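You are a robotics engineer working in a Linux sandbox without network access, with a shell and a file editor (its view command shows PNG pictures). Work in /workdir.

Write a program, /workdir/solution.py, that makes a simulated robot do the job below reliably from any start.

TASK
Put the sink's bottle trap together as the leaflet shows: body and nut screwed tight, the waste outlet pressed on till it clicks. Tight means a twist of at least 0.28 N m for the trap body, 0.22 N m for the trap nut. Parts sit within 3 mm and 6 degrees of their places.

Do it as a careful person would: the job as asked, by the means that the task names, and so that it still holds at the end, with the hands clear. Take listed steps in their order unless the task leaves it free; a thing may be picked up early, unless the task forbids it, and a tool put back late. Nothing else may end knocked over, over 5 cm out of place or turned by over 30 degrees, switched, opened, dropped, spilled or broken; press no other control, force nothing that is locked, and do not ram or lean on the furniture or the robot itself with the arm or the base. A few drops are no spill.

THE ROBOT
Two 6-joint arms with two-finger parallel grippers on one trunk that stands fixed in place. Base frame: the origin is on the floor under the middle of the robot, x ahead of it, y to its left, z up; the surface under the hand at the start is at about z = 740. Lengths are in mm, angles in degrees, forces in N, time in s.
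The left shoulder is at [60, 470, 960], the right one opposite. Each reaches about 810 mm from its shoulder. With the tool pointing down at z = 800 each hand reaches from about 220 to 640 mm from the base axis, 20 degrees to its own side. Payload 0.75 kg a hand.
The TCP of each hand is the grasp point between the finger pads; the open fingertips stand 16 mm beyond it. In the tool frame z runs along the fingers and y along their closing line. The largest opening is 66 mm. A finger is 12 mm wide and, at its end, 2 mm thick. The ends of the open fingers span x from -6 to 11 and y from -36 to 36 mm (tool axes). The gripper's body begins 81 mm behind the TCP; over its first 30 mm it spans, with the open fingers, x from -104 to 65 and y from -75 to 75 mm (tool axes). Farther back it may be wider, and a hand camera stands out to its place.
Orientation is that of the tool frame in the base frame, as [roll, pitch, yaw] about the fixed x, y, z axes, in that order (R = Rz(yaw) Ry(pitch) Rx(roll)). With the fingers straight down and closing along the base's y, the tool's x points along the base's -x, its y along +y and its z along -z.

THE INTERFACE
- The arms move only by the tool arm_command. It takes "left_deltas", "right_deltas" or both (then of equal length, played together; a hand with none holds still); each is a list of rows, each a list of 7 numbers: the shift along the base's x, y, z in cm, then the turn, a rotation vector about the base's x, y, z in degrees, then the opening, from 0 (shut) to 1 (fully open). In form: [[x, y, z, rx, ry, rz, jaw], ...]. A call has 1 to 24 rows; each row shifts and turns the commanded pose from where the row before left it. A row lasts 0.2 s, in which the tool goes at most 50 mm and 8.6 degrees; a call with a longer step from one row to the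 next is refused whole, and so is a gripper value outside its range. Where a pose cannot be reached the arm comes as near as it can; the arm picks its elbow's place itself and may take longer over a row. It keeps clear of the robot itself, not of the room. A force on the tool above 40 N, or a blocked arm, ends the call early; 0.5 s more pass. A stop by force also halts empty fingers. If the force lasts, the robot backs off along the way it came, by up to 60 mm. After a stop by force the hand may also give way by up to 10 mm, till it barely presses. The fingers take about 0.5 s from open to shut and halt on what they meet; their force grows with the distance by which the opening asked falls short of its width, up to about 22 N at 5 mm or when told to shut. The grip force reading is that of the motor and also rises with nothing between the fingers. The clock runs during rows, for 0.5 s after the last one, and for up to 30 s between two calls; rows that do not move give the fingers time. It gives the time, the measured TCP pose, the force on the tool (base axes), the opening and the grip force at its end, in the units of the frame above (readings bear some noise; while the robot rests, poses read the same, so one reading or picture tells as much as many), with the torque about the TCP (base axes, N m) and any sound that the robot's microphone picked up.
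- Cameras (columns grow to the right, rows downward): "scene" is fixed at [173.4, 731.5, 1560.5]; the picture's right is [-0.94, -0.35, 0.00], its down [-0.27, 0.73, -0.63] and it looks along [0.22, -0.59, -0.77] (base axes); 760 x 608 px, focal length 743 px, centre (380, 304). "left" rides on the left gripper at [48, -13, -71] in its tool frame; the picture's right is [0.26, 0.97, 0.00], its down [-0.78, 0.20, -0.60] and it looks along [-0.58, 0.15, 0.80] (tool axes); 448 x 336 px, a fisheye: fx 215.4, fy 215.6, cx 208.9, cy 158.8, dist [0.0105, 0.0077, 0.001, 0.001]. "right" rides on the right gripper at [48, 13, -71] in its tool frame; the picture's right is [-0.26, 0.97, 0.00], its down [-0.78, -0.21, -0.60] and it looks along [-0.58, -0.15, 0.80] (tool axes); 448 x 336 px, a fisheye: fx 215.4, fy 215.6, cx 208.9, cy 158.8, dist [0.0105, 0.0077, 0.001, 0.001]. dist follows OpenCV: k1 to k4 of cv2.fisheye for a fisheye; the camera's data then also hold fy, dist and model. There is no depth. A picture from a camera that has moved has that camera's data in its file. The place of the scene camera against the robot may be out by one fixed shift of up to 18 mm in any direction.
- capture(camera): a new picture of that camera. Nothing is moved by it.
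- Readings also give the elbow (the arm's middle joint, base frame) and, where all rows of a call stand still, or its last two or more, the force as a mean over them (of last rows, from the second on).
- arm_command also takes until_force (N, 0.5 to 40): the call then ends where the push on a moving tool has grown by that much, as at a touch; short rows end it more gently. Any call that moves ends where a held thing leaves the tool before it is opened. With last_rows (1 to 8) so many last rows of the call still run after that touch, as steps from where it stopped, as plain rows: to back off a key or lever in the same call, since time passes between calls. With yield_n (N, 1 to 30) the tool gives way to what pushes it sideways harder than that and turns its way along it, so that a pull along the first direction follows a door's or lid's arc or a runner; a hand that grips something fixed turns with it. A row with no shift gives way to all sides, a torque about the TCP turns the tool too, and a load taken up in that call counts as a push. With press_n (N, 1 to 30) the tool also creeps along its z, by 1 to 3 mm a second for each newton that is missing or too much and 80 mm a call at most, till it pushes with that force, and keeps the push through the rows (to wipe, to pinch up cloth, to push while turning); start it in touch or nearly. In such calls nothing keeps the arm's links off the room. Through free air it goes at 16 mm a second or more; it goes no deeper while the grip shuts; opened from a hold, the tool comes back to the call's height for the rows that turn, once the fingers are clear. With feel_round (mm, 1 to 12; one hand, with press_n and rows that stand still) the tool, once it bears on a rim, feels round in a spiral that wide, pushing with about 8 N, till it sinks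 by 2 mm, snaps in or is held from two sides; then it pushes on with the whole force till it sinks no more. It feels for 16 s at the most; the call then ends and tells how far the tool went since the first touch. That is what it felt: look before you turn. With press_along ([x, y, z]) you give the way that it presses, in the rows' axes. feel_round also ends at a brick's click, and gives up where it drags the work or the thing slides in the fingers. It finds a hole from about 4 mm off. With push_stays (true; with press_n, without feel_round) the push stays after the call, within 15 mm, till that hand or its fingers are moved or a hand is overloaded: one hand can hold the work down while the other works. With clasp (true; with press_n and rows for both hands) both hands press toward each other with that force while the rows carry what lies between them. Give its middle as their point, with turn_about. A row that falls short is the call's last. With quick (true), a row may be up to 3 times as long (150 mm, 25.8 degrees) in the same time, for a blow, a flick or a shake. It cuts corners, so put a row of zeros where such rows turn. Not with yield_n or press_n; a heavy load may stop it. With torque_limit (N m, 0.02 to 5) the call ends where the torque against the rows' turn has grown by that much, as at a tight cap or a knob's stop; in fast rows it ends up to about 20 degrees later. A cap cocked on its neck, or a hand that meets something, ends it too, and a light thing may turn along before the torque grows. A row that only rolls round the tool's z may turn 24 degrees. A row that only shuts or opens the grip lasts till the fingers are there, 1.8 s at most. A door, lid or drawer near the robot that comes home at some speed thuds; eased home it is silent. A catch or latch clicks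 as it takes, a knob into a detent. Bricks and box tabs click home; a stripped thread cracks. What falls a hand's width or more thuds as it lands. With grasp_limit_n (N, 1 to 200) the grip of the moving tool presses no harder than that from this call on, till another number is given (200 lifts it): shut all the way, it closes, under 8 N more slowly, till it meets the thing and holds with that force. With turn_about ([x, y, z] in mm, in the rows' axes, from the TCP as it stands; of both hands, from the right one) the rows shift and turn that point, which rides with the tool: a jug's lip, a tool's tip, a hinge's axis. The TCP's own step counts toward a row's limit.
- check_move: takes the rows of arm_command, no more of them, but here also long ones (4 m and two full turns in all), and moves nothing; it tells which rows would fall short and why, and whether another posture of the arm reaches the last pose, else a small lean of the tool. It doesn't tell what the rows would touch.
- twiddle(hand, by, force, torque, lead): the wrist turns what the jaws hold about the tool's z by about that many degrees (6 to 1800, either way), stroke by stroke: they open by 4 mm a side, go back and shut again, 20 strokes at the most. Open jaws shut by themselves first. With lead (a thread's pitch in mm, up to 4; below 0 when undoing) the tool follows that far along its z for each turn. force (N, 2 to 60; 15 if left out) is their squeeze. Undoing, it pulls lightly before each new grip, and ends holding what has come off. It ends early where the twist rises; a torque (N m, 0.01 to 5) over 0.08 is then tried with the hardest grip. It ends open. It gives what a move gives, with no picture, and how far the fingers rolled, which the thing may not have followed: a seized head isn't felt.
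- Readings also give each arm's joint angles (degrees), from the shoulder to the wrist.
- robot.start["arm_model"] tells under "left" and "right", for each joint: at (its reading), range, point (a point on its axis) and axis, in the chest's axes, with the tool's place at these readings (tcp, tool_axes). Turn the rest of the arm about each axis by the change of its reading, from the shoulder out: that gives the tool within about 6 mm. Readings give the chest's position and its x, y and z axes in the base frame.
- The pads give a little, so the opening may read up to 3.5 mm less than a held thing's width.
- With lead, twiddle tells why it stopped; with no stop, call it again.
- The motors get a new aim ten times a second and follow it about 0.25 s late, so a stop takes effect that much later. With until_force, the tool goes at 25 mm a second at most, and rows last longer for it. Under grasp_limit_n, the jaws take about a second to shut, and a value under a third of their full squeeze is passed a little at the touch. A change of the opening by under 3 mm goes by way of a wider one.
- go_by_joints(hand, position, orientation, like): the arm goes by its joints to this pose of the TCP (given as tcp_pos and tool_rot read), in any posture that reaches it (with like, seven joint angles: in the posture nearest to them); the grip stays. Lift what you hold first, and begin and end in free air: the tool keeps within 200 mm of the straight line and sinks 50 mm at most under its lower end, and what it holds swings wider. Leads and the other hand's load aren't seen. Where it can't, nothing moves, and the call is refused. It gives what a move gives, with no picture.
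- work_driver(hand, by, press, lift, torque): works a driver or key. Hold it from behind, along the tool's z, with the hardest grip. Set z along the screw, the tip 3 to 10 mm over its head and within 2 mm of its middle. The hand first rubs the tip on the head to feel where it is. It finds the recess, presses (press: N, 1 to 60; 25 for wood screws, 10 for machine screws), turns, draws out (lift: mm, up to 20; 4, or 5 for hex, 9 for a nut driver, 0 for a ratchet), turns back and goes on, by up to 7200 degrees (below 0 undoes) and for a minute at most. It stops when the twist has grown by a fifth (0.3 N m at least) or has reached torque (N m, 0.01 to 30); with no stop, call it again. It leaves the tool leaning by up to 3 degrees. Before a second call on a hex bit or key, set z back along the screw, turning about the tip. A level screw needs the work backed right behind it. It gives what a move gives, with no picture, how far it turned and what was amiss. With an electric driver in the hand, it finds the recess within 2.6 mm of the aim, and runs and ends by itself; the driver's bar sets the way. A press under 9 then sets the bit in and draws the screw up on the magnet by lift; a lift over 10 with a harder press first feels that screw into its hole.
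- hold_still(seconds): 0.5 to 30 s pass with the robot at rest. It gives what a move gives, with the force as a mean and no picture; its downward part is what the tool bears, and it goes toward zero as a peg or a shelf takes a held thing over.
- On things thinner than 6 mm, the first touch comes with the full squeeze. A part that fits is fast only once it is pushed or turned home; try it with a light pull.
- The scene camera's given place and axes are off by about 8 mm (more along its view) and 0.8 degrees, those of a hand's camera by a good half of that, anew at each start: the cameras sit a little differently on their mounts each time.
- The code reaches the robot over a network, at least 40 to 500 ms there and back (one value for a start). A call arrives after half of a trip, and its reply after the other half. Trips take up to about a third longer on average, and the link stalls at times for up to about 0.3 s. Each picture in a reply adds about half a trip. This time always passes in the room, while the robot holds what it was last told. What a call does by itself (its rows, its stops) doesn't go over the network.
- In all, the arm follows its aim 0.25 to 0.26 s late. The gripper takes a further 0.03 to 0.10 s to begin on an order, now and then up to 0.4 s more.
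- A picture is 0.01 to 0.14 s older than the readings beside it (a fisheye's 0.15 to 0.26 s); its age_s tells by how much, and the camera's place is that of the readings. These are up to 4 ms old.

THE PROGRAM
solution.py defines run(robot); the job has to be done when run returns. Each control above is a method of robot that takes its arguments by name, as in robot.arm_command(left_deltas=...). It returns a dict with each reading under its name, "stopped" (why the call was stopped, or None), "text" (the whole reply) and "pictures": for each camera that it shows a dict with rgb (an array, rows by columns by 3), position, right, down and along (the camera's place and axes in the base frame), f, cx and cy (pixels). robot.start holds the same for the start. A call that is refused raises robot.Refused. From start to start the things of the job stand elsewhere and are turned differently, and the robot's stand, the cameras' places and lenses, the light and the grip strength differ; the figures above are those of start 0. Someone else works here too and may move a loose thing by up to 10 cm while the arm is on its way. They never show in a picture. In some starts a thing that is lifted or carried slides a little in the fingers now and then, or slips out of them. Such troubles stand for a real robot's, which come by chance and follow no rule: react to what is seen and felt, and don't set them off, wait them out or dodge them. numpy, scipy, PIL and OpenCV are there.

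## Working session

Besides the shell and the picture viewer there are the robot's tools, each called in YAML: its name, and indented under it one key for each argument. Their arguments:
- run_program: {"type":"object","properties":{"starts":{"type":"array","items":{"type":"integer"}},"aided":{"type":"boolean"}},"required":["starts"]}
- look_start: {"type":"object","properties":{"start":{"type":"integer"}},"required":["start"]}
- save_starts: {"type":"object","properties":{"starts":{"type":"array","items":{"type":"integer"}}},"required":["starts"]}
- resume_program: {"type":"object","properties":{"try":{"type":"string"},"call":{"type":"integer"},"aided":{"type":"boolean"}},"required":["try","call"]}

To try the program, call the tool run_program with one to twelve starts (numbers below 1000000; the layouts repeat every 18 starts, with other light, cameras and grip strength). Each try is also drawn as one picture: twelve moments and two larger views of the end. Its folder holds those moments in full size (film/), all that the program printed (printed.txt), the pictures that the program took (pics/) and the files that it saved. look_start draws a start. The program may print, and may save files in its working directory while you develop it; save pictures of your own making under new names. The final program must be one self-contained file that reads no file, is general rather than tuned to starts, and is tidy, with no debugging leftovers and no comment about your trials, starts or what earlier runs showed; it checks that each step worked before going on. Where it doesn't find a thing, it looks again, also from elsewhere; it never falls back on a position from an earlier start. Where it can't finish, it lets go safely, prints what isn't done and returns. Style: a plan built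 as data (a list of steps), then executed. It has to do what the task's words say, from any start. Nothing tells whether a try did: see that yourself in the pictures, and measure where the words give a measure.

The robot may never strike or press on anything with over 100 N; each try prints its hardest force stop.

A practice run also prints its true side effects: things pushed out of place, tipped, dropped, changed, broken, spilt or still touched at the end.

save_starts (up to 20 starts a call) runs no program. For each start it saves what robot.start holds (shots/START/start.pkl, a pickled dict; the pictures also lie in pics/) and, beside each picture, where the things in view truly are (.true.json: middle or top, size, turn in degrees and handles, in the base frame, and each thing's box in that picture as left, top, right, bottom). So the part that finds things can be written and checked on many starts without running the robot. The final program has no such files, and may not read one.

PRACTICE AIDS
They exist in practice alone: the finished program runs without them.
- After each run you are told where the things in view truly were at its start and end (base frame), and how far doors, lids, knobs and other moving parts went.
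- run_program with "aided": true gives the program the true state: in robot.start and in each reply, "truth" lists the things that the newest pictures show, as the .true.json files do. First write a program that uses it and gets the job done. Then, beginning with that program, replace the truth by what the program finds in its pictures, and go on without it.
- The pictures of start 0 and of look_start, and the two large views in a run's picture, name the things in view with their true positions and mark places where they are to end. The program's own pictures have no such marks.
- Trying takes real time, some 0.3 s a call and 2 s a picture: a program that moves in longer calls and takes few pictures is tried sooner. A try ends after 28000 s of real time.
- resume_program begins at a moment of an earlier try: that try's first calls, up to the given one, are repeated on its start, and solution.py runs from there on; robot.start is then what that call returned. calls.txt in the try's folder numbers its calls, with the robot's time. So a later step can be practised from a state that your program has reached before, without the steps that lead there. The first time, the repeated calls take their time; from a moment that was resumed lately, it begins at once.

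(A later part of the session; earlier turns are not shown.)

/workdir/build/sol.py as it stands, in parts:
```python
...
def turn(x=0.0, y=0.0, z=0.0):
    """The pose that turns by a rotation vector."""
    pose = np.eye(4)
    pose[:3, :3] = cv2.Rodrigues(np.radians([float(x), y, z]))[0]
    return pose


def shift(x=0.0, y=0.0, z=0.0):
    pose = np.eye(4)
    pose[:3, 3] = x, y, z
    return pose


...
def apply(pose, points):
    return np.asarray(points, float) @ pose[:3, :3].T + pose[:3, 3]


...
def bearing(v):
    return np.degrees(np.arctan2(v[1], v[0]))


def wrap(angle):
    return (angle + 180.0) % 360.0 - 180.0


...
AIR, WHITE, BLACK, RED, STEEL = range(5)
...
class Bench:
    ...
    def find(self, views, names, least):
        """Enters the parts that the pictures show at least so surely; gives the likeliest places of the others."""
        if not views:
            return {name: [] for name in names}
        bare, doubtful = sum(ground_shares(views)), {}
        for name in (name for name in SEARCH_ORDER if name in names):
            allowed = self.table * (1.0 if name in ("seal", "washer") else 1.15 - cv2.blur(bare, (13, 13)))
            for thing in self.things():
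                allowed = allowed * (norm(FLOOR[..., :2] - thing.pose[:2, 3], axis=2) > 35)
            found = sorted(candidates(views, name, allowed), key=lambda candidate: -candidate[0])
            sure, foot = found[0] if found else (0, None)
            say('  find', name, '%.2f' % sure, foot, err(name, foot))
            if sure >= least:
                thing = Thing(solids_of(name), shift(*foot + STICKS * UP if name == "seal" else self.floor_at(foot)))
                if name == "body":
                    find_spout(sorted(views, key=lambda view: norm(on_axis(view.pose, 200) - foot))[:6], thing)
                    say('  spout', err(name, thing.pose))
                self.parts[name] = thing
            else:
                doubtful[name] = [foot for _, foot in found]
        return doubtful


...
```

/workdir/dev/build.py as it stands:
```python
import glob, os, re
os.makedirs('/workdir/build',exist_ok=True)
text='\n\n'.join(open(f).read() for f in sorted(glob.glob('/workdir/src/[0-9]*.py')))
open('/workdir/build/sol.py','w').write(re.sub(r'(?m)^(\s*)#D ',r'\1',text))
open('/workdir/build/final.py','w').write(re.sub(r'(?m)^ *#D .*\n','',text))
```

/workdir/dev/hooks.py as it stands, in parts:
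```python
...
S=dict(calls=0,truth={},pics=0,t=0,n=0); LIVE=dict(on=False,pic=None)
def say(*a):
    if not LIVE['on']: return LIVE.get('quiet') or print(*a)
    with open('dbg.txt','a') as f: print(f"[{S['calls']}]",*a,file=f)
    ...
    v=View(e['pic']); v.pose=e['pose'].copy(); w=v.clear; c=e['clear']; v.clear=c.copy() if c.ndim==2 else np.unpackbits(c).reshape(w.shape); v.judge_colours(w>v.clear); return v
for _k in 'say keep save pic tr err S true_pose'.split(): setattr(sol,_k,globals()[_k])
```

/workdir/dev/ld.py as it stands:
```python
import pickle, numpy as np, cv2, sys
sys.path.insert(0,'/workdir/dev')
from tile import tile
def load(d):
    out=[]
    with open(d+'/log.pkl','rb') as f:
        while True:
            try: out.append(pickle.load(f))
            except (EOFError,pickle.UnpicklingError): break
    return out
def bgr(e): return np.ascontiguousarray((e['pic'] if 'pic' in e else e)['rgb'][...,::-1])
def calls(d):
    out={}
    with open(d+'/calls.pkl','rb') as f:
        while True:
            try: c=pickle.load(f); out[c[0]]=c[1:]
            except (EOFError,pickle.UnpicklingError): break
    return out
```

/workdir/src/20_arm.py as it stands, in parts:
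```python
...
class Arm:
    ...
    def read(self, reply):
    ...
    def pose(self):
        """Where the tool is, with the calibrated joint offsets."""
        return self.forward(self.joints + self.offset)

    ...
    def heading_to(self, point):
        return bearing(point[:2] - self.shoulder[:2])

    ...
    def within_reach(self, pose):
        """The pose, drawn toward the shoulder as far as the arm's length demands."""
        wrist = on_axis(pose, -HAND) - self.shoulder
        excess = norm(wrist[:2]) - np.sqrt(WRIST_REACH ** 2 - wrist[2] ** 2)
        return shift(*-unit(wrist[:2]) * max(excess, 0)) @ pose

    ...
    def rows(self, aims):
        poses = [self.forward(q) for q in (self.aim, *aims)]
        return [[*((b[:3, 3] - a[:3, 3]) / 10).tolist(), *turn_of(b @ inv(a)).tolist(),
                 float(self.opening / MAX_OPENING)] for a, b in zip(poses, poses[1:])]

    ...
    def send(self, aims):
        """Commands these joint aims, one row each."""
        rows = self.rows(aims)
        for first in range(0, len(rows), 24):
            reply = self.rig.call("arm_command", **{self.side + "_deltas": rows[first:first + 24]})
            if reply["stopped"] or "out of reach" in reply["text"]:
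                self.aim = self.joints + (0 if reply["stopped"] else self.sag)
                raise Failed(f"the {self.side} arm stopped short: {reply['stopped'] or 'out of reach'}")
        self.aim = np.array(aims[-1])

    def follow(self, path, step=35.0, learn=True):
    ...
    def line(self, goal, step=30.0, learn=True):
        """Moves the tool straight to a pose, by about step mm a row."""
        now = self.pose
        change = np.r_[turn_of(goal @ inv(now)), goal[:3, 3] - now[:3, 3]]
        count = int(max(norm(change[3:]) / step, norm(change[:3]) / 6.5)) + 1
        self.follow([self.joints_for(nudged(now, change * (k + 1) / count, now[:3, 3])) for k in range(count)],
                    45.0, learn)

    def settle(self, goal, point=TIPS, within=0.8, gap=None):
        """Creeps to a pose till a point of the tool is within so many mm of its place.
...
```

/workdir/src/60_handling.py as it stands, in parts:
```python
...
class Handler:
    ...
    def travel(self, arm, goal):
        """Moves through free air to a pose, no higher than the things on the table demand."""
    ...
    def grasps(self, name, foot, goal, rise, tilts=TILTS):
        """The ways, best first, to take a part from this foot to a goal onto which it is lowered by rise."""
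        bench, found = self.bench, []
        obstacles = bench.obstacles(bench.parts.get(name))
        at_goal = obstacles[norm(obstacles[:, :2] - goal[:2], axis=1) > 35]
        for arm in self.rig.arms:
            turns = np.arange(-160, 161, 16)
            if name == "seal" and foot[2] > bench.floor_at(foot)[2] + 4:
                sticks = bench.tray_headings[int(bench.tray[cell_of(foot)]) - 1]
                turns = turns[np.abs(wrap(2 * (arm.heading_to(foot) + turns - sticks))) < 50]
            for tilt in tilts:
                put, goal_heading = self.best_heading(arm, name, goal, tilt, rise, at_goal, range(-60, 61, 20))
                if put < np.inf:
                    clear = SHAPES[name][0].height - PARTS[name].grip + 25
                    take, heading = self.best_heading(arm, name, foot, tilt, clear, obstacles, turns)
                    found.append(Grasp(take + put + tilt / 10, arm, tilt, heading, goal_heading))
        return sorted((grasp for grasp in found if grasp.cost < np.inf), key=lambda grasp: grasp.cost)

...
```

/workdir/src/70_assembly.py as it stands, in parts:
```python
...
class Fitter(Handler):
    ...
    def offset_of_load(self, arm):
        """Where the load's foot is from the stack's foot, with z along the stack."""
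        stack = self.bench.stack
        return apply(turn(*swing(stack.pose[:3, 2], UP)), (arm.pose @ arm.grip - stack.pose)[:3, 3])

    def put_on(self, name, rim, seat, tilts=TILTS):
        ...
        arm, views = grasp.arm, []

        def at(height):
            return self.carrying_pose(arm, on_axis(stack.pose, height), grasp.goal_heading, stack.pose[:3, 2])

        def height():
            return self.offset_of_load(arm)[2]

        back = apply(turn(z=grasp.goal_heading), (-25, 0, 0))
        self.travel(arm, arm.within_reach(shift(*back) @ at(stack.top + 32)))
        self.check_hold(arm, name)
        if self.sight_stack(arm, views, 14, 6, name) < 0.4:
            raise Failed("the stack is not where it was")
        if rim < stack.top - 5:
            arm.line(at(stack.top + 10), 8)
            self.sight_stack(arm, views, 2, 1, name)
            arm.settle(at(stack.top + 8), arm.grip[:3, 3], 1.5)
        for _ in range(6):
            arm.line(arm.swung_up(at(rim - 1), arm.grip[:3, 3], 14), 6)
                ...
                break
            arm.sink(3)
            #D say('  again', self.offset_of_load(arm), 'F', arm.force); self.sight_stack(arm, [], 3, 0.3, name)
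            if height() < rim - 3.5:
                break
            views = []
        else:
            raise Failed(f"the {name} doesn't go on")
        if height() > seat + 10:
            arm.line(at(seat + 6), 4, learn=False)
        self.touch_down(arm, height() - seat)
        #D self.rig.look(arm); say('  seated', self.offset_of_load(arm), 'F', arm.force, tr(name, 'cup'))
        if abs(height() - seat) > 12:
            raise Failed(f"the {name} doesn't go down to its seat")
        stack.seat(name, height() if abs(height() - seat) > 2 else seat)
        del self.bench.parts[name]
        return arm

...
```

```bash
cd /workdir; cut -c1-170 runs/018_start7/dbg.txt | grep -v "File\|\^\^"; for s in 5 0; do grep "find\|offs\|stack moved" runs/018_start$s/dbg.txt | cut -c1-150; done; cat > dev/vv.py <<'E'
import sys,glob,cv2,numpy as np,os
# vv.py run:call,call,a-b ...  -> view/s.png
for f in glob.glob('/workdir/view/*'): os.remove(f)
ims=[]
for a in sys.argv[1:]:
    d,cs=a.split(':'); F={int(f[-8:-4]):f for f in glob.glob(f'/workdir/runs/{d}/v[0-9]*.jpg')}
    for c in cs.split(','):
        ks=[max(F)] if c=='last' else [k for k in sorted(F) if int(c.split('-')[0])<=k<=int(c.split('-')[-1])]
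        ims+=[cv2.imread(F[k]) for k in ks]
n=min(4,len(ims)); ims+=[0*ims[0]]*(-len(ims)%n)
cv2.imwrite('/workdir/view/s.png',np.vstack([np.hstack(ims[i:i+n]) for i in range(0,len(ims),n)]))
E
python3 dev/vv.py 018_start7:last 018_start5:last 018_start0:last
```

```text
[0] === 0 find the parts t=0 cpu=1
[0]   travel right [ 300. -380. 1000.] level 970 spare 35 ends 60 60
[1]   travel left [430. 440. 960.] level 960 spare 35 ends 60 60
[3]   travel left [490. 420. 960.] level 959 spare 35 ends 60 60
[5]   travel left [380. 150. 940.] level 940 spare 35 ends 60 60
[7]   travel left [350. 110. 950.] level 939 spare 35 ends 60 60
[9]   travel left [310.  50. 960.] level 950 spare 35 ends 60 60
[11]   travel left [410. 100. 950.] level 950 spare 35 ends 60 60
[13]   travel left [450. 260. 960.] level 947 spare 35 ends 60 60
[15]   travel left [340. 230. 950.] level 950 spare 35 ends 60 60
[17]   travel left [ 300.  380. 1000.] level 950 spare 35 ends 60 60
[19]   travel right [ 430. -280.  960.] level 960 spare 35 ends 60 60
[22]   travel right [ 490. -260.  960.] level 960 spare 35 ends 60 60
[24]   travel right [380.  10. 940.] level 940 spare 35 ends 60 60
[26]   travel right [350.  50. 950.] level 935 spare 35 ends 60 60
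[28]   travel right [310. 110. 960.] level 953 spare 35 ends 60 60
[30]   travel right [410.  60. 950.] level 950 spare 35 ends 60 60
[32]   travel right [ 450. -100.  960.] level 948 spare 35 ends 60 60
[34]   travel right [340. -70. 950.] level 950 spare 35 ends 60 60
[36]   travel right [ 300. -380. 1000.] level 946 spare 35 ends 60 60
[38] offsets [(array([ 0.6, -0.3,  0.3, -1.3, -1.8, -1.7]), 28), (array([ 0. , -0.1,  0. , -1.7,  1. , -0.8]), 8)]
[38]   find seal 0.92 [264.9 401.  740. ] err [  4.9   1.  -12. ]
[38]   find nut 0.86 [530.4  23.8 740. ] err [ 3.4 -0.2  0. ]
[38]   find cup 0.81 [300.2 180.2 740. ] err [4.2 2.2 0. ]
[38]   find pipe 0.82 [459.  188.7 740. ] err [4.  1.7 0. ]
[38]   find body 0.70 [376.  510.3 740. ] err [6.7 0.  0. ]
[38]   spout err [6.7 0.  0. ] tilt [0. 0.] yaw -1
[38]   find washer 0.89 [322.5 321.5 740. ] err [ 4.5  0.5 -4. ]
[38]   find outlet 0.79 [ 445.8 -145.5  740. ] err [1.8 0.5 0. ]
[38]   find sieve 0.76 [409.  116.4 740. ] err [4.  1.4 0. ]
[38] === 1 stand the cup ready t=63 cpu=23
[38] site [350.   0. 744.] cost 1.0 2.3 reach [552.3 552.1]
[39]   grasp cup left cost 0.0 tilt 0 heading -50 goal -58 spot None cup [296. 178.] z740 yaw90 t0
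[39]   travel left [301.7 178.2 846.8] level 847 spare 4 ends 60 27
[41]   sight cup moved [0.5 0.  1.4] err [5.3 2.8 1.4] tilt [ 0.5 -0.5] q 0.90 199
[42]     settle 0 [-0.  -0.1 -0.  -0.2 -0.2 -0.4]
[43]   sight cup moved [-0.1  0.3  0.4] err [5.2 3.1 1.8] tilt [ 0.6 -0.5] q 0.85 220
[45]     settle 1 [-0.   0.3  0.6 -0.1  0.5 -0.4]
[46]   shut cup 56.7 miss [-0.4 -0.1 -0.2] F [ 1.3 -0.8  4.3]
[47]   travel left [351.3  -1.9 817.8] level 831 spare 0 ends 17 23
[54]   sight cup moved [-0.1 -0.6 -0.3] err [5.1 1.4 2. ] tilt [ 0.4 -0.5] q 0.90 203
[54] === 2 lay the seal on the cup t=108 cpu=24
[55]   grasp seal left cost 2.0 tilt 0 heading -83 goal -58 spot None seal [260. 400.] z752 yaw-83 t0
[55]   travel left [265.2 398.5 796. ] level 856 spare 4 ends 20 25
[58]   sight seal moved [-0.7  1.3  1.6] err [4.2 2.3 1.6] tilt [0.3 0. ] q 0.97 231
[60]     settle 1 [-0.  -0.  -0.5  1.1  0.6  0.2]
[61]   sight seal moved [ 0.2 -0.4  0.4] err [4.4 1.9 1.9] tilt [0.5 0. ] q 0.95 246
[69]     settle 7 [ 0.2  0.1  0.1 -0.2  0.2  0.4]
[70]   shut seal 57.4 miss [ 0.2 -0.1 -0.4] F [-0.4 -0.2  1.2]
[71]   travel left [339.2  17.7 857.9] level 825 spare 4 ends 28 32
[74]   load seal change [-0.7 -0.1  0.1] [ 0.3  0.  -0.5] q 0.94 219
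[74]   stack moved [-0.2  0.6  0.9] err [4.2 1.8 2.9] tilt [0.3 0. ] q 0.81/123 rel [-17.2  21.2  89.3] [-17.  21.  89.]
[76]   load seal change [-0.2  0.2  0. ] [ 0. -0. -0.] q 0.96 222
[76]   stack moved [ 0.1 -0.7 -1.2] err [4.6 1.2 1.7] tilt [ 0.3 -0.2] q 0.79/127 0.76/193 rel [-2.8  0.5 72.2] [-2.  0. 72.]
[78]     settle 1 [ 0.6  0.2 -0.2 -0.6 -0.3  2.2]
[79]   load seal change [-0.1 -0.1  0. ] [-0.   0.   0.1] q 0.93 221
[79]   stack moved [ 0.1  0.2 -0.3] err [4.9 1.6 1.4] tilt [ 0.5 -0.3] q 0.79/126 0.76/198 0.85/200 rel [ 1.  -0.5 68. ] [ 1. -1. 67.]
[79]     settle 0 [ 0.8  0.2 -0.2 -0.5 -0.1  2. ]
[79]   hover [ 1.  -0.5 68. ]
[80]   entered [-0.9  2.2 57.2] rim 66 F [-1.3  2.   1. ]
[82]   seated [-0.4  3.2 54. ] F [ 1.5 -2.1  6.4] seal [347.   1.] z797 yaw-59 t0 | cup [347.   0.] z744 yaw83 t1
[87]   stack moved [0.6 2.8 0.5] err [4.4 2.1 1.9] tilt [ 0.2 -0.3] q 0.90/304   
[87]   left seal q 0.93 130 seal [348.   1.] z796 yaw-58 t0 | cup [348.   0.] z744 yaw83 t0
[87] === 3 screw the body on t=152 cpu=25
[88]   grasp body left cost 0.0 tilt 0 heading 7 goal -58 spot None body [359. 500.] z740 yaw-135 t0
[88]   travel left [376.  510.3 864.8] level 880 spare 4 ends 14 28
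[91]   sight body moved [-2.8 -0.5  1. ] err [5.3 0.3 1. ] tilt [ 0.6 -1. ] yaw -0 q 0.89 204
[93]     settle 1 [-0.1  0.1  0.  -0.2  1.   0.4]
[94]   sight body moved [-0.  -0.   0.2] err [5.8 0.2 1.2] tilt [ 0.5 -1.3] yaw -0 q 0.79 230
[96]     settle 1 [ 0.2 -0.1 -0.1  0.   0.  -0. ]
[97]   shut body 39.0 miss [ 0.4  0.5 -0.4] F [1.8 0.1 3.9]
[98]   travel left [338.9  22.1 931.3] level 943 spare 3 ends 2 30
[101]   load body change [-0.2  1.1 -0.3] [-0.5 -0.  -0. ] q 0.83 226
[101]   stack moved [0. 0. 0.] err [4.1 1.9 1.9] tilt [-0. -0.] q 0.00/0 rel [-17.9  21.   89.2] [-17.5  19.8  89. ]
[101] Traceback (most recent call last):
    try: sol.carry_out(job,step) if hasattr(sol,'carry_out') else step.action(job,**step.details)
    arm = self.put_on(name, rim, rest, tilts)
    raise Failed("the stack is not where it was")
sol.Failed: the stack is not where it was

[0] === 0 find the parts t=0 cpu=1
[38] offsets [(array([ 1. ,  0. ,  0.2, -2.4, -1.3, -0.4]), 24), (array([-0.6,  0. , -0. ,  1.4,  0.5, -2.7]), 15)]
[38]   find seal 0.91 [350.4 396.1 740. ] err [  1.4   0.1 -12. ]
[38]   find nut 0.88 [380.1 -83.8 740. ] err [ 0.1  1.2 -4. ]
[38]   find cup 0.82 [432.7 116.8 740. ] err [0.7 1.8 0. ]
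[38]   find pipe 0.85 [449.3 -56.2 740. ] err [ 0.3  0.8 -4. ]
[38]   find body 0.74 [384.9 305.2 740. ] err [ 1.8  2.8 -4. ]
[38]   find washer 0.78 [337.6 139.1 740. ] err [1.6 1.1 0. ]
[38]   find outlet 0.78 [552.  -36.1 740. ] err [-1.  -0.1  0. ]
[38]   find sieve 0.71 [534.3 183.1 740. ] err [-1.7  1.1  0. ]
[69]   stack moved [-0.1  0.6  0.3] err [0.6 2.4 1.4] tilt [0.2 0.1] q 0.83/132 rel [-16.8  19.9  92.3] [-17.  20.  93.]
[71]   stack moved [-0.1 -0.3 -0.4] err [0.6 2.1 1.1] tilt [ 0.2 -0. ] q 0.82/134 0.90/175 rel [ 2.4 -1.8 76.7] [ 2. -1. 76.]
[73]   stack moved [-0.1 -0.  -0. ] err [0.6 2.1 1. ] tilt [ 0.2 -0.1] q 0.82/135 0.91/174 0.86/182 rel [ 1.4 -2.  71.9] [ 1. -2. 72.]
[82]   stack moved [-0.6  1.5 -0.2] err [0.8 1.5 0.8] tilt [0.1 0.1] q 0.88/294   
[93]   stack moved [ 0.  0. -0.] err [0.9 1.3 0.8] tilt [-0.  0.] q 0.00/0 rel [-18.1  20.7  93.6] [-17.7  19.9  94. ]
[0] === 0 find the parts t=0 cpu=1
[38] offsets [(array([ 1.7, -0.2,  0.1, -4. , -1.4, -2.2]), 23), (array([-0.2, -0.1, -0.1, -0. ,  0.5, -0.3]), 11)]
[38]   find seal 0.93 [330.5 377.4 740. ] err [  2.5  -0.6 -12. ]
[38]   find nut 0.85 [ 333.  -171.2  740. ] err [2.  0.8 0. ]
[38]   find cup 0.82 [394.1 165.2 740. ] err [3.1 1.2 0. ]
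[38]   find pipe 0.79 [533.6 205.2 740. ] err [2.6 2.2 0. ]
[38]   find body 0.69 [451.5 314.1 740. ] err [ 3.2  1.5 -4. ]
[38]   find washer 0.78 [276.9 160.4 740. ] err [2.9 0.4 0. ]
[38]   find outlet 0.76 [325.1  17.8 740. ] err [ 3.1  0.8 -4. ]
[38]   find sieve 0.75 [519.3 131.9 740. ] err [1.3 0.9 0. ]
[70]   stack moved [-0.2  0.7  0.7] err [2.2 2.3 3.5] tilt [0.2 0.2] q 0.82/162 rel [-19.6  17.5  93. ] [-20.  17.  93.]
[72]   stack moved [ 0.3 -0.2 -0.5] err [2.8 2.1 2.9] tilt [ 0.2 -0.1] q 0.82/160 0.84/190 rel [ 1.8 -3.  76.4] [ 2. -3. 76.]
[76]   stack moved [ 0.1 -0.2 -0.2] err [3.  2.  2.8] tilt [ 0.2 -0.2] q 0.81/161 0.84/189 0.82/214 rel [ 0.5  0.2 68.2] [ 0.  0. 68.]
[88]   stack moved [-2.5 -1.3 -0.1] err [2.4 2.6 2.7] tilt [ 0.1 -0.1] q 0.83/319   
[107]   stack moved [-0. -0. -0.] err [2.3 2.4 2.7] tilt [-0. -0.] q 0.00/0 rel [-20.4  20.6  94. ] [-19.7  19.7  94. ]
```

View /workdir/view/s.png

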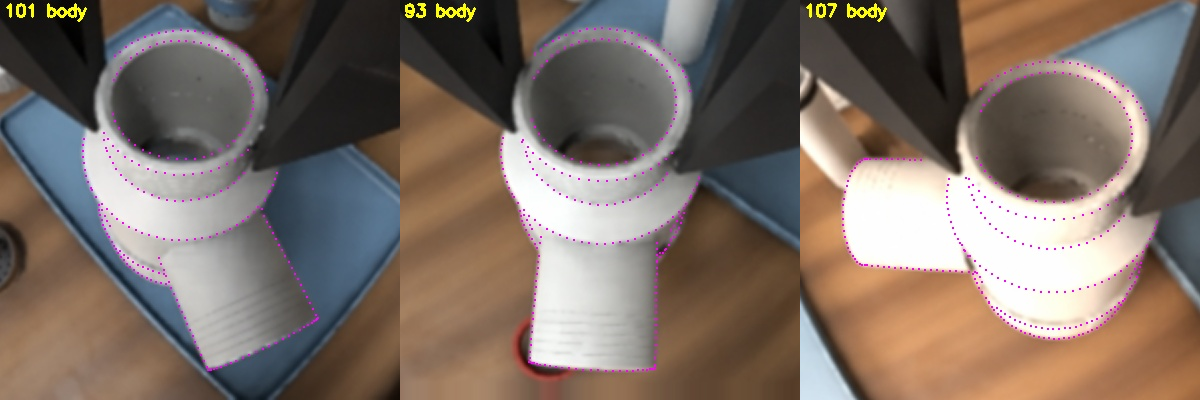

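```bash
cd /workdir && python3 - <<'E'
p='src/70_assembly.py'; s=open(p).read()
s=s.replace('''        back = apply(turn(z=grasp.goal_heading), (-25, 0, 0))
        self.travel(arm, arm.within_reach(shift(*back) @ at(stack.top + 32)))
''','''        ahead = apply(turn(z=grasp.goal_heading), (PARTS[name].ahead, 0, 0))
        self.travel(arm, arm.within_reach(shift(*ahead) @ at(stack.top + 24)))
''')
s=s.replace('''        if height() > seat + 10:
            arm.line(at(seat + 6), 4, learn=False)
''','''        if height() > seat + 14:
            arm.line(at(seat + 9), 4, learn=False)
            #D say('  down', self.offset_of_load(arm), 'F', arm.force)
        if height() > seat + 3:
            arm.settle(at(seat), arm.grip[:3, 3], 1.5, gap=height() - seat)
''')
open(p,'w').write(s)
p='src/60_handling.py'; s=open(p).read()
s=s.replace('''            for tilt in tilts:
''','''            if name == "body":
                turns = turns[np.abs(wrap(arm.heading_to(foot) + turns - bearing(bench.parts[name].pose[:, 0]))) < 115]
            for tilt in tilts:
''')
open(p,'w').write(s)
p='src/20_arm.py'; s=open(p).read()
s=s.replace('''        rows = self.rows(aims)
        for first''','''        rows = self.rows(aims)
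        #D q0 = self.joints
        for first''').replace('''        self.aim = np.array(aims[-1])
''','''        #D moves(self, q0, aims)
        self.aim = np.array(aims[-1])
''')
open(p,'w').write(s)
p='dev/hooks.py'; s=open(p).read()
s=s.replace("for _k in 'say","""def moves(a,q0,aims):
    with open('moves.pkl','ab') as f: pickle.dump(dict(call=S['calls'],side=a.side,by=sys._getframe(2).f_code.co_name,a0=a.aim,q0=q0,aims=np.array(aims),q=a.joints,sag=a.sag.copy(),F=a.force,load=a.load is not None),f)
for _k in 'moves say""")
open(p,'w').write(s)
p='dev/ld.py'; s=open(p).read()
s=s.replace("def load(d):","def load(d,n='log'):").replace("d+'/log.pkl'","d+f'/{n}.pkl'")
open(p,'w').write(s)
E
cat > src/32_parts.py <<'E'
# grip: height of the fingertips on the part; width: its width there;
# ahead: how far beyond the stack it is held for the camera to see past it;
# ring: inner and outer radius, height and stuff of the ring by which it is spotted.
Part = namedtuple("Part", "grip width ahead ring")
PARTS = {
    "cup": Part(38, 57, 0, (21.8, 24.3, 65.8, WHITE)),
    "seal": Part(-1.5, 57.5, -20, (25.6, 29.2, 2, BLACK)),
    "body": Part(72, 38.7, 42, (16.4, 19.9, 83.8, WHITE)),
    "pipe": Part(72, 30.8, 20, (13.6, 15.8, 99.5, WHITE)),
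    "washer": Part(2, 38.3, 10, (16.4, 19.8, 5, RED)),
    "nut": Part(9, 47.5, 22, (16.6, 24.3, 23.4, WHITE)),
    "outlet": Part(35, 59, 25, (24.9, 29.5, 42, STEEL)),
    "sieve": Part(28, 12.6, 12, (19.8, 21.8, 16, STEEL)),
}
E
python3 dev/build.py
```

```text
(no output)
```

run_program:
  starts: [7,5,0]
  aided: true

```text
start 7: the program ran to its end; ended at 950 s after 615 calls; force stops 0; side effects: none; picture: runs/019_start7/film.png
truly, at the start (base frame, mm): trap cup middle [296.0, 178.0, 773.0], turned 90.0 degrees; black trap seal middle [260.0, 400.0, 754.0], turned -83.0 degrees; inlet pipe middle [455.0, 187.0, 790.0], turned 140.0 degrees; red washer middle [318.0, 321.0, 748.0], turned -104.0 degrees; waste sieve middle [405.0, 115.0, 758.0], turned 129.0 degrees; trap body middle [359.0, 500.0, 782.0], turned -135.0 degrees; trap nut middle [527.0, 24.0, 752.0], turned 100.0 degrees; waste outlet middle [444.0, -146.0, 761.0], turned 6.0 degrees; blue tray middle [358.0, -25.0, 746.0], turned -90.0 degrees; blue tray middle [329.0, 373.0, 746.0], turned -83.0 degrees; bottle trap leaflet middle [661.0, 312.0, 873.0], turned -106.0 degrees
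truly, at the end (base frame, mm): trap cup middle [341.0, -8.0, 777.0], turned -149.0 degrees; black trap seal middle [341.0, -8.0, 798.0], turned 65.0 degrees; inlet pipe middle [341.0, -8.0, 890.0], turned 116.0 degrees; waste sieve middle [341.0, -8.0, 963.0], turned 106.0 degrees; trap body middle [351.0, -19.0, 842.0], turned -48.0 degrees; trap nut middle [341.0, -8.0, 885.0], turned 42.0 degrees; waste outlet middle [341.0, -8.0, 945.0], turned 25.0 degrees; blue tray middle [359.0, -26.0, 746.0], turned -90.0 degrees

start 5: the program ran to its end; ended at 545 s after 291 calls; force stops 0; side effects: trap body is still touched; picture: runs/019_start5/film.png
truly, at the start (base frame, mm): trap cup middle [432.0, 115.0, 773.0], turned 38.0 degrees; black trap seal middle [349.0, 396.0, 754.0], turned -83.0 degrees; inlet pipe middle [449.0, -57.0, 794.0], turned -59.0 degrees; red washer middle [336.0, 138.0, 744.0], turned -15.0 degrees; waste sieve middle [536.0, 182.0, 758.0], turned -159.0 degrees; trap body middle [369.0, 306.0, 786.0], turned 166.0 degrees; trap nut middle [380.0, -85.0, 756.0], turned -168.0 degrees; waste outlet middle [553.0, -36.0, 761.0], turned -108.0 degrees; blue tray middle [408.0, -70.0, 746.0], turned -76.0 degrees; blue tray middle [418.0, 370.0, 746.0], turned -83.0 degrees
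truly, at the end (base frame, mm): trap cup middle [417.0, 83.0, 821.0], turned 43.0 degrees; black trap seal middle [417.0, 83.0, 842.0], turned -62.0 degrees; inlet pipe middle [449.0, -57.0, 794.0], turned -59.0 degrees; red washer middle [336.0, 138.0, 744.0], turned -15.0 degrees; waste sieve middle [536.0, 182.0, 758.0], turned -159.0 degrees; trap body middle [422.0, 97.0, 886.0], turned 66.0 degrees; trap nut middle [380.0, -85.0, 756.0], turned -168.0 degrees; waste outlet middle [553.0, -36.0, 761.0], turned -108.0 degrees; blue tray middle [408.0, -70.0, 746.0], turned -76.0 degrees; blue tray middle [418.0, 370.0, 746.0], turned -83.0 degrees; bottle trap leaflet middle [698.0, 295.0, 873.0], turned -95.0 degrees
failed at 4

start 0: the program ran to its end; ended at 933 s after 485 calls; force stops 0; side effects: trap cup is still touched; trap pipe is still touched; picture: runs/019_start0/film.png
truly, at the start (base frame, mm): trap cup middle [391.0, 164.0, 773.0], turned -10.0 degrees; black trap seal middle [328.0, 378.0, 754.0], turned -81.0 degrees; inlet pipe middle [531.0, 203.0, 790.0], turned 147.0 degrees; red washer middle [274.0, 160.0, 744.0], turned -125.0 degrees; waste sieve middle [518.0, 131.0, 758.0], turned 79.0 degrees; trap body middle [450.0, 327.0, 786.0], turned 83.0 degrees; trap nut middle [331.0, -172.0, 752.0], turned 65.0 degrees; waste outlet middle [322.0, 17.0, 765.0], turned -52.0 degrees; blue tray middle [408.0, -25.0, 746.0], turned -90.0 degrees; blue tray middle [397.0, 353.0, 746.0], turned -81.0 degrees; bottle trap leaflet middle [678.0, 355.0, 873.0], turned -88.0 degrees
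truly, at the end (base frame, mm): trap cup middle [408.0, 106.0, 857.0], turned 4.0 degrees; black trap seal middle [406.0, 105.0, 877.0], turned -44.0 degrees; inlet pipe middle [396.0, 97.0, 969.0], turned 150.0 degrees; waste sieve middle [518.0, 131.0, 758.0], turned 79.0 degrees; trap body middle [407.0, 115.0, 922.0], turned 69.0 degrees; trap nut middle [397.0, 98.0, 963.0], turned 17.0 degrees; waste outlet middle [322.0, 17.0, 765.0], turned -52.0 degrees; blue tray middle [408.0, -25.0, 746.0], turned -90.0 degrees; blue tray middle [397.0, 353.0, 746.0], turned -81.0 degrees; bottle trap leaflet middle [678.0, 355.0, 873.0], turned -88.0 degrees
failed at 8
```

```bash
cd /workdir
sed -n '/=== 3/,$p' runs/019_start7/dbg.txt | grep -v "travel\|settle\| load \|sight \|stack moved\|    press \|shut" | cut -c1-150 | sed 's/  */ /g'
```

```text
[87] === 3 screw the body on t=153 cpu=25
[88] grasp body left cost 0.5 tilt 0 heading -25 goal -58 spot None body [359. 500.] z740 yaw-135 t0
[115] hover [ 1.2 -1.2 71. ]
[116] entered [ 0.1 0.8 62.9] rim 66 F [-0.2 -0.4 8.4]
[118] seated [-0.1 0.5 62.9] F [-0.2 0.1 8.2] body [334. -8.] z808 yaw-169 t2 | cup [346. -4.] z744 yaw83 t2
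[122] stroke drop 2.2 F [-1.1 2.7 11.8] Mz 0.12 body [359. 4.] z807 yaw31 t1 | cup [346. -4.] z744 yaw82 t1
[139] stroke drop 2.8 F [-0.1 1.1 13.3] Mz 0.06 body [350. 10.] z805 yaw72 t0 | cup [345. -4.] z744 yaw80 t0
[158] stroke drop 3.1 F [ 1.2 -1.3 10.8] Mz 0.06 body [341. 8.] z802 yaw113 t0 | cup [347. -6.] z744 yaw71 t0
[177] stroke drop 2.6 F [-1.1 2.4 12.2] Mz 0.1 body [337. 3.] z800 yaw153 t0 | cup [349. -4.] z744 yaw49 t0
[195] stroke drop 0.8 F [-1.2 0.9 14.4] Mz 0.11 body [332. -11.] z800 yaw-167 t0 | cup [346. -7.] z744 yaw89 t0
[202] === 4 tighten the body t=320 cpu=27
[210] spout err [ 1.6 1.6 -0.4] tilt [ 1.1 -0.7] yaw 1
[210] lift 38
[222] gripped 53.5
[234] holder 56.2 [-1.9 3.4 3.3]
[235] twist Mz 0.47 fr 0.04 lag 1.16 holder -0.39 53.5 56.2
[236] twisted body [352. -13.] z845 yaw-49 t2 | body [352. -13.] z845 yaw-49 t2 | cup [340. -2.] z790 yaw-152 t2
[250] === 5 put the pipe in t=409 cpu=30
[252] grasp pipe left cost 0.8 tilt 8 heading -35 goal -59 spot None pipe [455. 187.] z740 yaw140 t0
[279] hover [ 0.9 -0.3 144.3]
[280] entered [ 0.2 0.4 135.8] rim 140 F [-1.9 3. 0.3]
[281] down [ -0.2 0.7 105.8] F [ 5.7 -7.4 -0.9]
[286] seated [ 0.2 0.3 95.6] F [-0.9 2.7 5.6] pipe [340. -4.] z840 yaw116 t1 | cup [340. -4.] z744 yaw-151 t0
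[291] left pipe q 0.94 115 pipe [340. -3.] z840 yaw116 t0 | cup [340. -3.] z744 yaw-151 t0
[291] === 6 slide the washer down the pipe t=467 cpu=31
[292] grasp washer left cost 1.5 tilt 8 heading -77 goal -59 spot None washer [318. 321.] z744 yaw-104 t0
[310] hover [ 0.3 0. 198.2]
[311] entered [ 1.4 -0.4 190.7] rim 196 F [ 0. -1.9 0.9]
[312] down [ 0.1 0.8 144.6] F [-0.4 -1.6 1.8]
[314] seated [ 0.6 0.7 140.1] F [-0.8 2.2 7.3] washer [341. -2.] z884 yaw-85 t1 | cup [341. -3.] z744 yaw-151 t0
[319] left washer q 0.89 53 washer [340. -3.] z884 yaw-85 t0 | cup [341. -4.] z744 yaw-151 t0
[319] === 7 screw the nut on t=509 cpu=33
[320] grasp nut left cost 4.4 tilt 24 heading -11 goal -59 spot None nut [527. 24.] z740 yaw100 t0
[354] hover [ 0.6 -0.3 178.3]
[355] entered [ 0.5 -1.4 171.3] rim 175 F [-0.6 1.6 1.4]
[356] down [ -1.1 -0.5 147.8] F [-0.5 0.9 3.6]
[362] seated [ 0.6 1.5 136.4] F [-0.5 2.2 4.8] nut [341. -2.] z880 yaw52 t0 | cup [341. -2.] z744 yaw-150 t0
[367] left nut q 0.87 77 nut [341. -2.] z880 yaw51 t0 | cup [341. -2.] z744 yaw-150 t0
[383] stroke drop 2.4 F [-0.4 1.3 12.7] Mz 0.07 nut [343. -3.] z878 yaw91 t0 | cup [342. -3.] z744 yaw-151 t0
[401] stroke drop 2.2 F [-0.6 0.5 9.1] Mz 0.08 nut [344. -4.] z876 yaw132 t0 | cup [344. -4.] z744 yaw-154 t0
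[422] stroke drop 2.2 F [ 2.1 -2.3 12.9] Mz 0.08 nut [345. -4.] z874 yaw172 t0 | cup [345. -3.] z744 yaw-158 t0
[437] stroke drop 1.5 F [-1. 0.9 14.5] Mz 0.09 nut [345. -8.] z873 yaw-147 t0 | cup [345. -8.] z744 yaw13 t0
[454] stroke drop 0.1 F [ 2. -3. 16.9] Mz 0.14 nut [344. -11.] z873 yaw-106 t0 | cup [344. -11.] z744 yaw55 t0
[461] === 8 tighten the nut t=716 cpu=36
[469] spout err [1.6 2.9 0.2] tilt [ 1.1 -0.9] yaw 0
[469] lift 38
[477] gripped 48.0
[492] holder 56.8 [ 2.2 -2.8 -0.6]
[493] twist Mz 0.24 fr 0.06 lag 0.64 holder -0.14 48.0 56.8
[494] twist Mz 0.35 fr 0.06 lag 0.99 holder -0.27 48.0 56.8
[495] twist Mz 0.50 fr 0.06 lag 1.14 holder -0.43 48.0 56.8
[496] twisted nut [345. -10.] z917 yaw42 t2 | body [355. -19.] z843 yaw-48 t2 | cup [346. -6.] z788 yaw-149 t2
[510] === 9 press the outlet on t=808 cpu=39
[511] grasp outlet right cost 0.9 tilt 8 heading 40 goal 59 spot None outlet [ 444. -146.] z740 yaw6 t0
[537] hover [ 1.5 0.8 199.2]
[538] entered [ 0.9 -1. 189. ] rim 196 F [-2.9 -6. -3.3]
[544] REPLY arm_command {'heard': 'snap'}
[546] seated [ 0.6 -0.3 179.7] F [-2.8 -3.8 5. ] outlet [341. -8.] z924 yaw25 t1 | cup [341. -9.] z744 yaw-149 t0
[561] pressed [ -5.7 -6.7 115.4] outlet [341. -7.] z924 yaw24 t0 | pipe [341. -7.] z840 yaw114 t0 | cup [341. -8.] z744 yaw-149 t0
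[566] left outlet q 0.62 287 outlet [341. -7.] z924 yaw25 t0 | cup [341. -8.] z744 yaw-149 t0
[566] === 10 put the sieve in t=884 cpu=41
[569] grasp sieve left cost 1.4 tilt 8 heading -45 goal -60 spot None sieve [467. 139.] z740 yaw128 t0
[580] find sieve 0.69 [470.1 139.8 740. ] err [3.1 0.8 0. ]
[581] grasp sieve left cost 1.4 tilt 8 heading -39 goal -60 spot None sieve [467. 139.] z740 yaw128 t0
[603] hover [ -0.3 -0.2 227.7]
[604] entered [ 0.7 -2.5 215.7] rim 222 F [-0.8 2.7 1.2]
[605] down [ -0.7 -0.6 207.8] F [ 5.4 -9.6 1.6]
[610] seated [ 0.2 -2.6 198.6] F [-3.1 2.9 9.2] sieve [342. -11.] z943 yaw106 t2 | cup [341. -8.] z744 yaw-149 t0
[615] left sieve q 0.57 72 sieve [341. -8.] z944 yaw106 t0 | cup [341. -8.] z744 yaw-149 t0
[615] === END t=950 cpu=44
```

```bash
cd /workdir
cat > dev/lg.sh <<'E'
# lg.sh run from to [exclude-regex]
awk -F'[][]' -v a=$2 -v b=$3 '/^\[/{k=$2} k>=a&&k<=b' /workdir/runs/$1/dbg.txt | grep -v "${4:-settle}\|File \|\^\^" | sed 's/  */ /g; s/\[ /[/g; s/ \]/]/g' | cut -c1-${5:-170}
E
sh dev/lg.sh 019_start5 118 999 "settle\|press\| load " | tail -42; echo; sh dev/lg.sh 019_start0 455 999 "settle\|press\| load "
```

```text
[160] stack moved [-0.1 -0. -0.1] err [1.7 1.2 2.5] tilt [-0. -0.] q 0.94/139 0.92/90 0.84/59 rel [1.3 0. 68.9] [1.1 0.8 70.]
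[164] hover [0.9 -1.4 69.6]
[165] entered [0.4 0.7 63.1] rim 66 F [-1.1 0.6 5.3]
[167] seated [0.5 0.6 63.1] F [-1.2 1. 5.6] body [427. 99.] z805 yaw66 t1 | cup [420. 86.] z740 yaw37 t1
[171] stroke drop 2.0 F [-1.8 1.4 12.1] Mz 0.07 body [420. 72.] z803 yaw-93 t0 | cup [421. 86.] z740 yaw35 t0
[177] stack moved [-0.9 -0.7 -0.4] err [2.8 -0.9 2.1] tilt [0.1 0.3] q 0.49/318 
[189] stroke drop 3.0 F [-1.7 2.2 8.8] Mz 0.08 body [428. 74.] z801 yaw-51 t0 | cup [419. 85.] z740 yaw5 t0
[195] stack moved [-2.4 1. -0.2] err [4. -0.3 1.9] tilt [-0. 0.] q 0.37/306 
[205] stroke drop 3.5 F [-2.6 1.9 9.8] Mz 0.1 body [431. 84.] z799 yaw-8 t0 | cup [417. 86.] z740 yaw-25 t0
[211] stack moved [-1.3 0. -0.2] err [3. -0.8 1.8] tilt [-0.1 0.1] q 0.57/285 
[228] stroke drop 3.0 F [-2.5 1.3 10.5] Mz 0.1 body [429. 95.] z796 yaw34 t0 | cup [417. 87.] z740 yaw-28 t0
[234] stack moved [-0.2 -0.8 -0.2] err [3. -0.5 1.6] tilt [-0. 0.2] q 0.51/284 
[243] stroke drop 1.1 F [-1.4 1.5 12.3] Mz 0.16 body [421. 99.] z796 yaw75 t0 | cup [417. 85.] z740 yaw48 t0
[249] stack moved [-2. -0.3 -0.3] err [3. -0.5 1.3] tilt [-0. 0.3] q 0.52/273 
[250] === 4 tighten the body t=470 cpu=31
[250] travel left [417.7 84.7 911.1] level 909 spare 4 ends 18 20
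[252] stack moved [-1. -0.4 0.1] err [2.8 -0.9 1.4] tilt [-0.1 -0.1] q 0.65/210 
[252] travel left [416.6 84.3 911.2] level 911 spare 4 ends 21 20
[254] stack moved [-0.3 1.6 -1.8] err [2.1 0.4 -0.4] tilt [-0.2 0.1] q 0.59/209 0.59/222 
[254] travel left [416.4 86. 909.4] level 909 spare 3 ends 20 19
[256] stack moved [0.3 -0.2 -0.] err [2.9 0.8 -0.4] tilt [0.1 -0.1] q 0.60/212 0.63/224 0.46/229 
[256] spout err [2.5 0.8 -0.4] tilt [0.1 -0.1] yaw 0
[256] lift 38
[258] stack moved [-0. 1. 0.5] err [2.2 1.5 0.] tilt [-0.1 0.2] q 0.87/229 
[261] gripped 53.7
[264] travel right [375.3 21.6 907.3] level 1067 spare -1 ends 60 26
[268] stack moved [-4. -2.2 4.3] err [-2.1 -0.6 2.3] tilt [-0.4 -0.6] q 0.76/276 
[270] stack moved [-0.7 -0.4 0.2] err [-1.7 -1. 1.5] tilt [-0.4 -1.] q 0.77/276 0.70/291 
[281] holder 57.1 [0.3 0.1 -0.8]
[282] twist Mz 0.43 fr 0.06 lag -0.77 holder -0.33 53.4 57.1
[283] twist Mz 0.54 fr 0.06 lag -1.34 holder -0.48 53.5 57.1
[284] twisted body [422. 98.] z842 yaw66 t1 | body [422. 98.] z842 yaw66 t1 | cup [417. 84.] z786 yaw43 t1
[290] travel right [300. -380. 1000.] level 914 spare 2 ends 32 60
[291] REPLY arm_command {'right hand out of reach, approached as far as the arm can': "row 7 (row 7: the arm can't take that pose from this posture; short by 5.0 mm and 1
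[291] ild/sol.py", line 1555, in release_cup
 self.park(arm)
 self.travel(arm, rest)
 arm.follow(max(options, key=lambda option: option[0])[1][1:], 45.0)
 self.send(aims[1:] + aims[-1:])
 raise Failed(f"the {self.side} arm stopped short: {reply['stopped'] or 'out of reach'}")
sol.Failed: the right arm stopped short: out of reach


[456] travel right [381.8 37.5 946.3] level 1066 spare -0 ends 60 27
[460] stack moved [-6.4 -4.4 2.2] err [-1.8 -1.3 3.1] tilt [-0.8 -0.9] q 0.72/324 
[462] stack moved [-0.7 0.2 0.2] err [-1.6 -2.1 2.3] tilt [-1.1 -1.2] q 0.74/326 0.78/323 
[467] holder 56.7 [0.2 0.7 -0.7]
[468] twist Mz 0.26 fr 0.10 lag -0.93 holder -0.11 47.8 56.7
[469] twist Mz 0.27 fr 0.10 lag -1.05 holder -0.22 48.1 56.7
[470] twist Mz 0.38 fr 0.10 lag -1.26 holder -0.34 48.0 56.7
[471] twist Mz 0.36 fr 0.10 lag -1.43 holder -0.26 48.0 56.7
[472] twist Mz 0.35 fr 0.10 lag -1.17 holder -0.35 47.7 56.8
[473] twist Mz 0.38 fr 0.10 lag -1.42 holder -0.32 47.7 56.8
[474] twist Mz 0.18 fr 0.10 lag -0.74 holder -0.15 47.5 56.8
[475] twist Mz 0.27 fr 0.10 lag -0.93 holder -0.2 46.6 56.8
[476] twist Mz 0.36 fr 0.10 lag -1.21 holder -0.3 46.4 56.8
[477] twist Mz 0.38 fr 0.10 lag -1.19 holder -0.28 46.5 56.8
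[478] twist Mz 0.29 fr 0.10 lag -0.70 holder -0.22 45.8 56.8
[479] twist Mz 0.16 fr 0.10 lag -1.03 holder -0.12 45.1 56.8
[480] twist Mz 0.27 fr 0.10 lag -1.01 holder -0.27 44.5 56.8
[481] twist Mz 0.32 fr 0.10 lag -0.92 holder -0.18 44.0 56.8
[482] twist Mz 0.07 fr 0.10 lag -0.68 holder -0.01 42.8 56.8
[483] twist Mz 0.15 fr 0.10 lag -0.80 holder -0.1 41.7 56.8
[484] twist Mz 0.21 fr 0.10 lag -0.77 holder -0.15 40.6 56.8
[485] REPLY arm_command {'stopped': 'stopped in row 3 (left hand): the held thing left the tool; the commanded pose is now the measured one', 'stopped in row 3 (left hand
[485] **step.details)
 arm.roll(3)
 self.send([*np.linspace(self.aim, aim, int(abs(by) / 20) + 2)[1:], aim, aim])
 raise Failed(f"the {self.side} arm stopped short: {reply['stopped'] or 'out of reach'}")
sol.Failed: the left arm stopped short: stopped in row 3 (left hand): the held thing left the tool; the commanded pose is now the measured one
```

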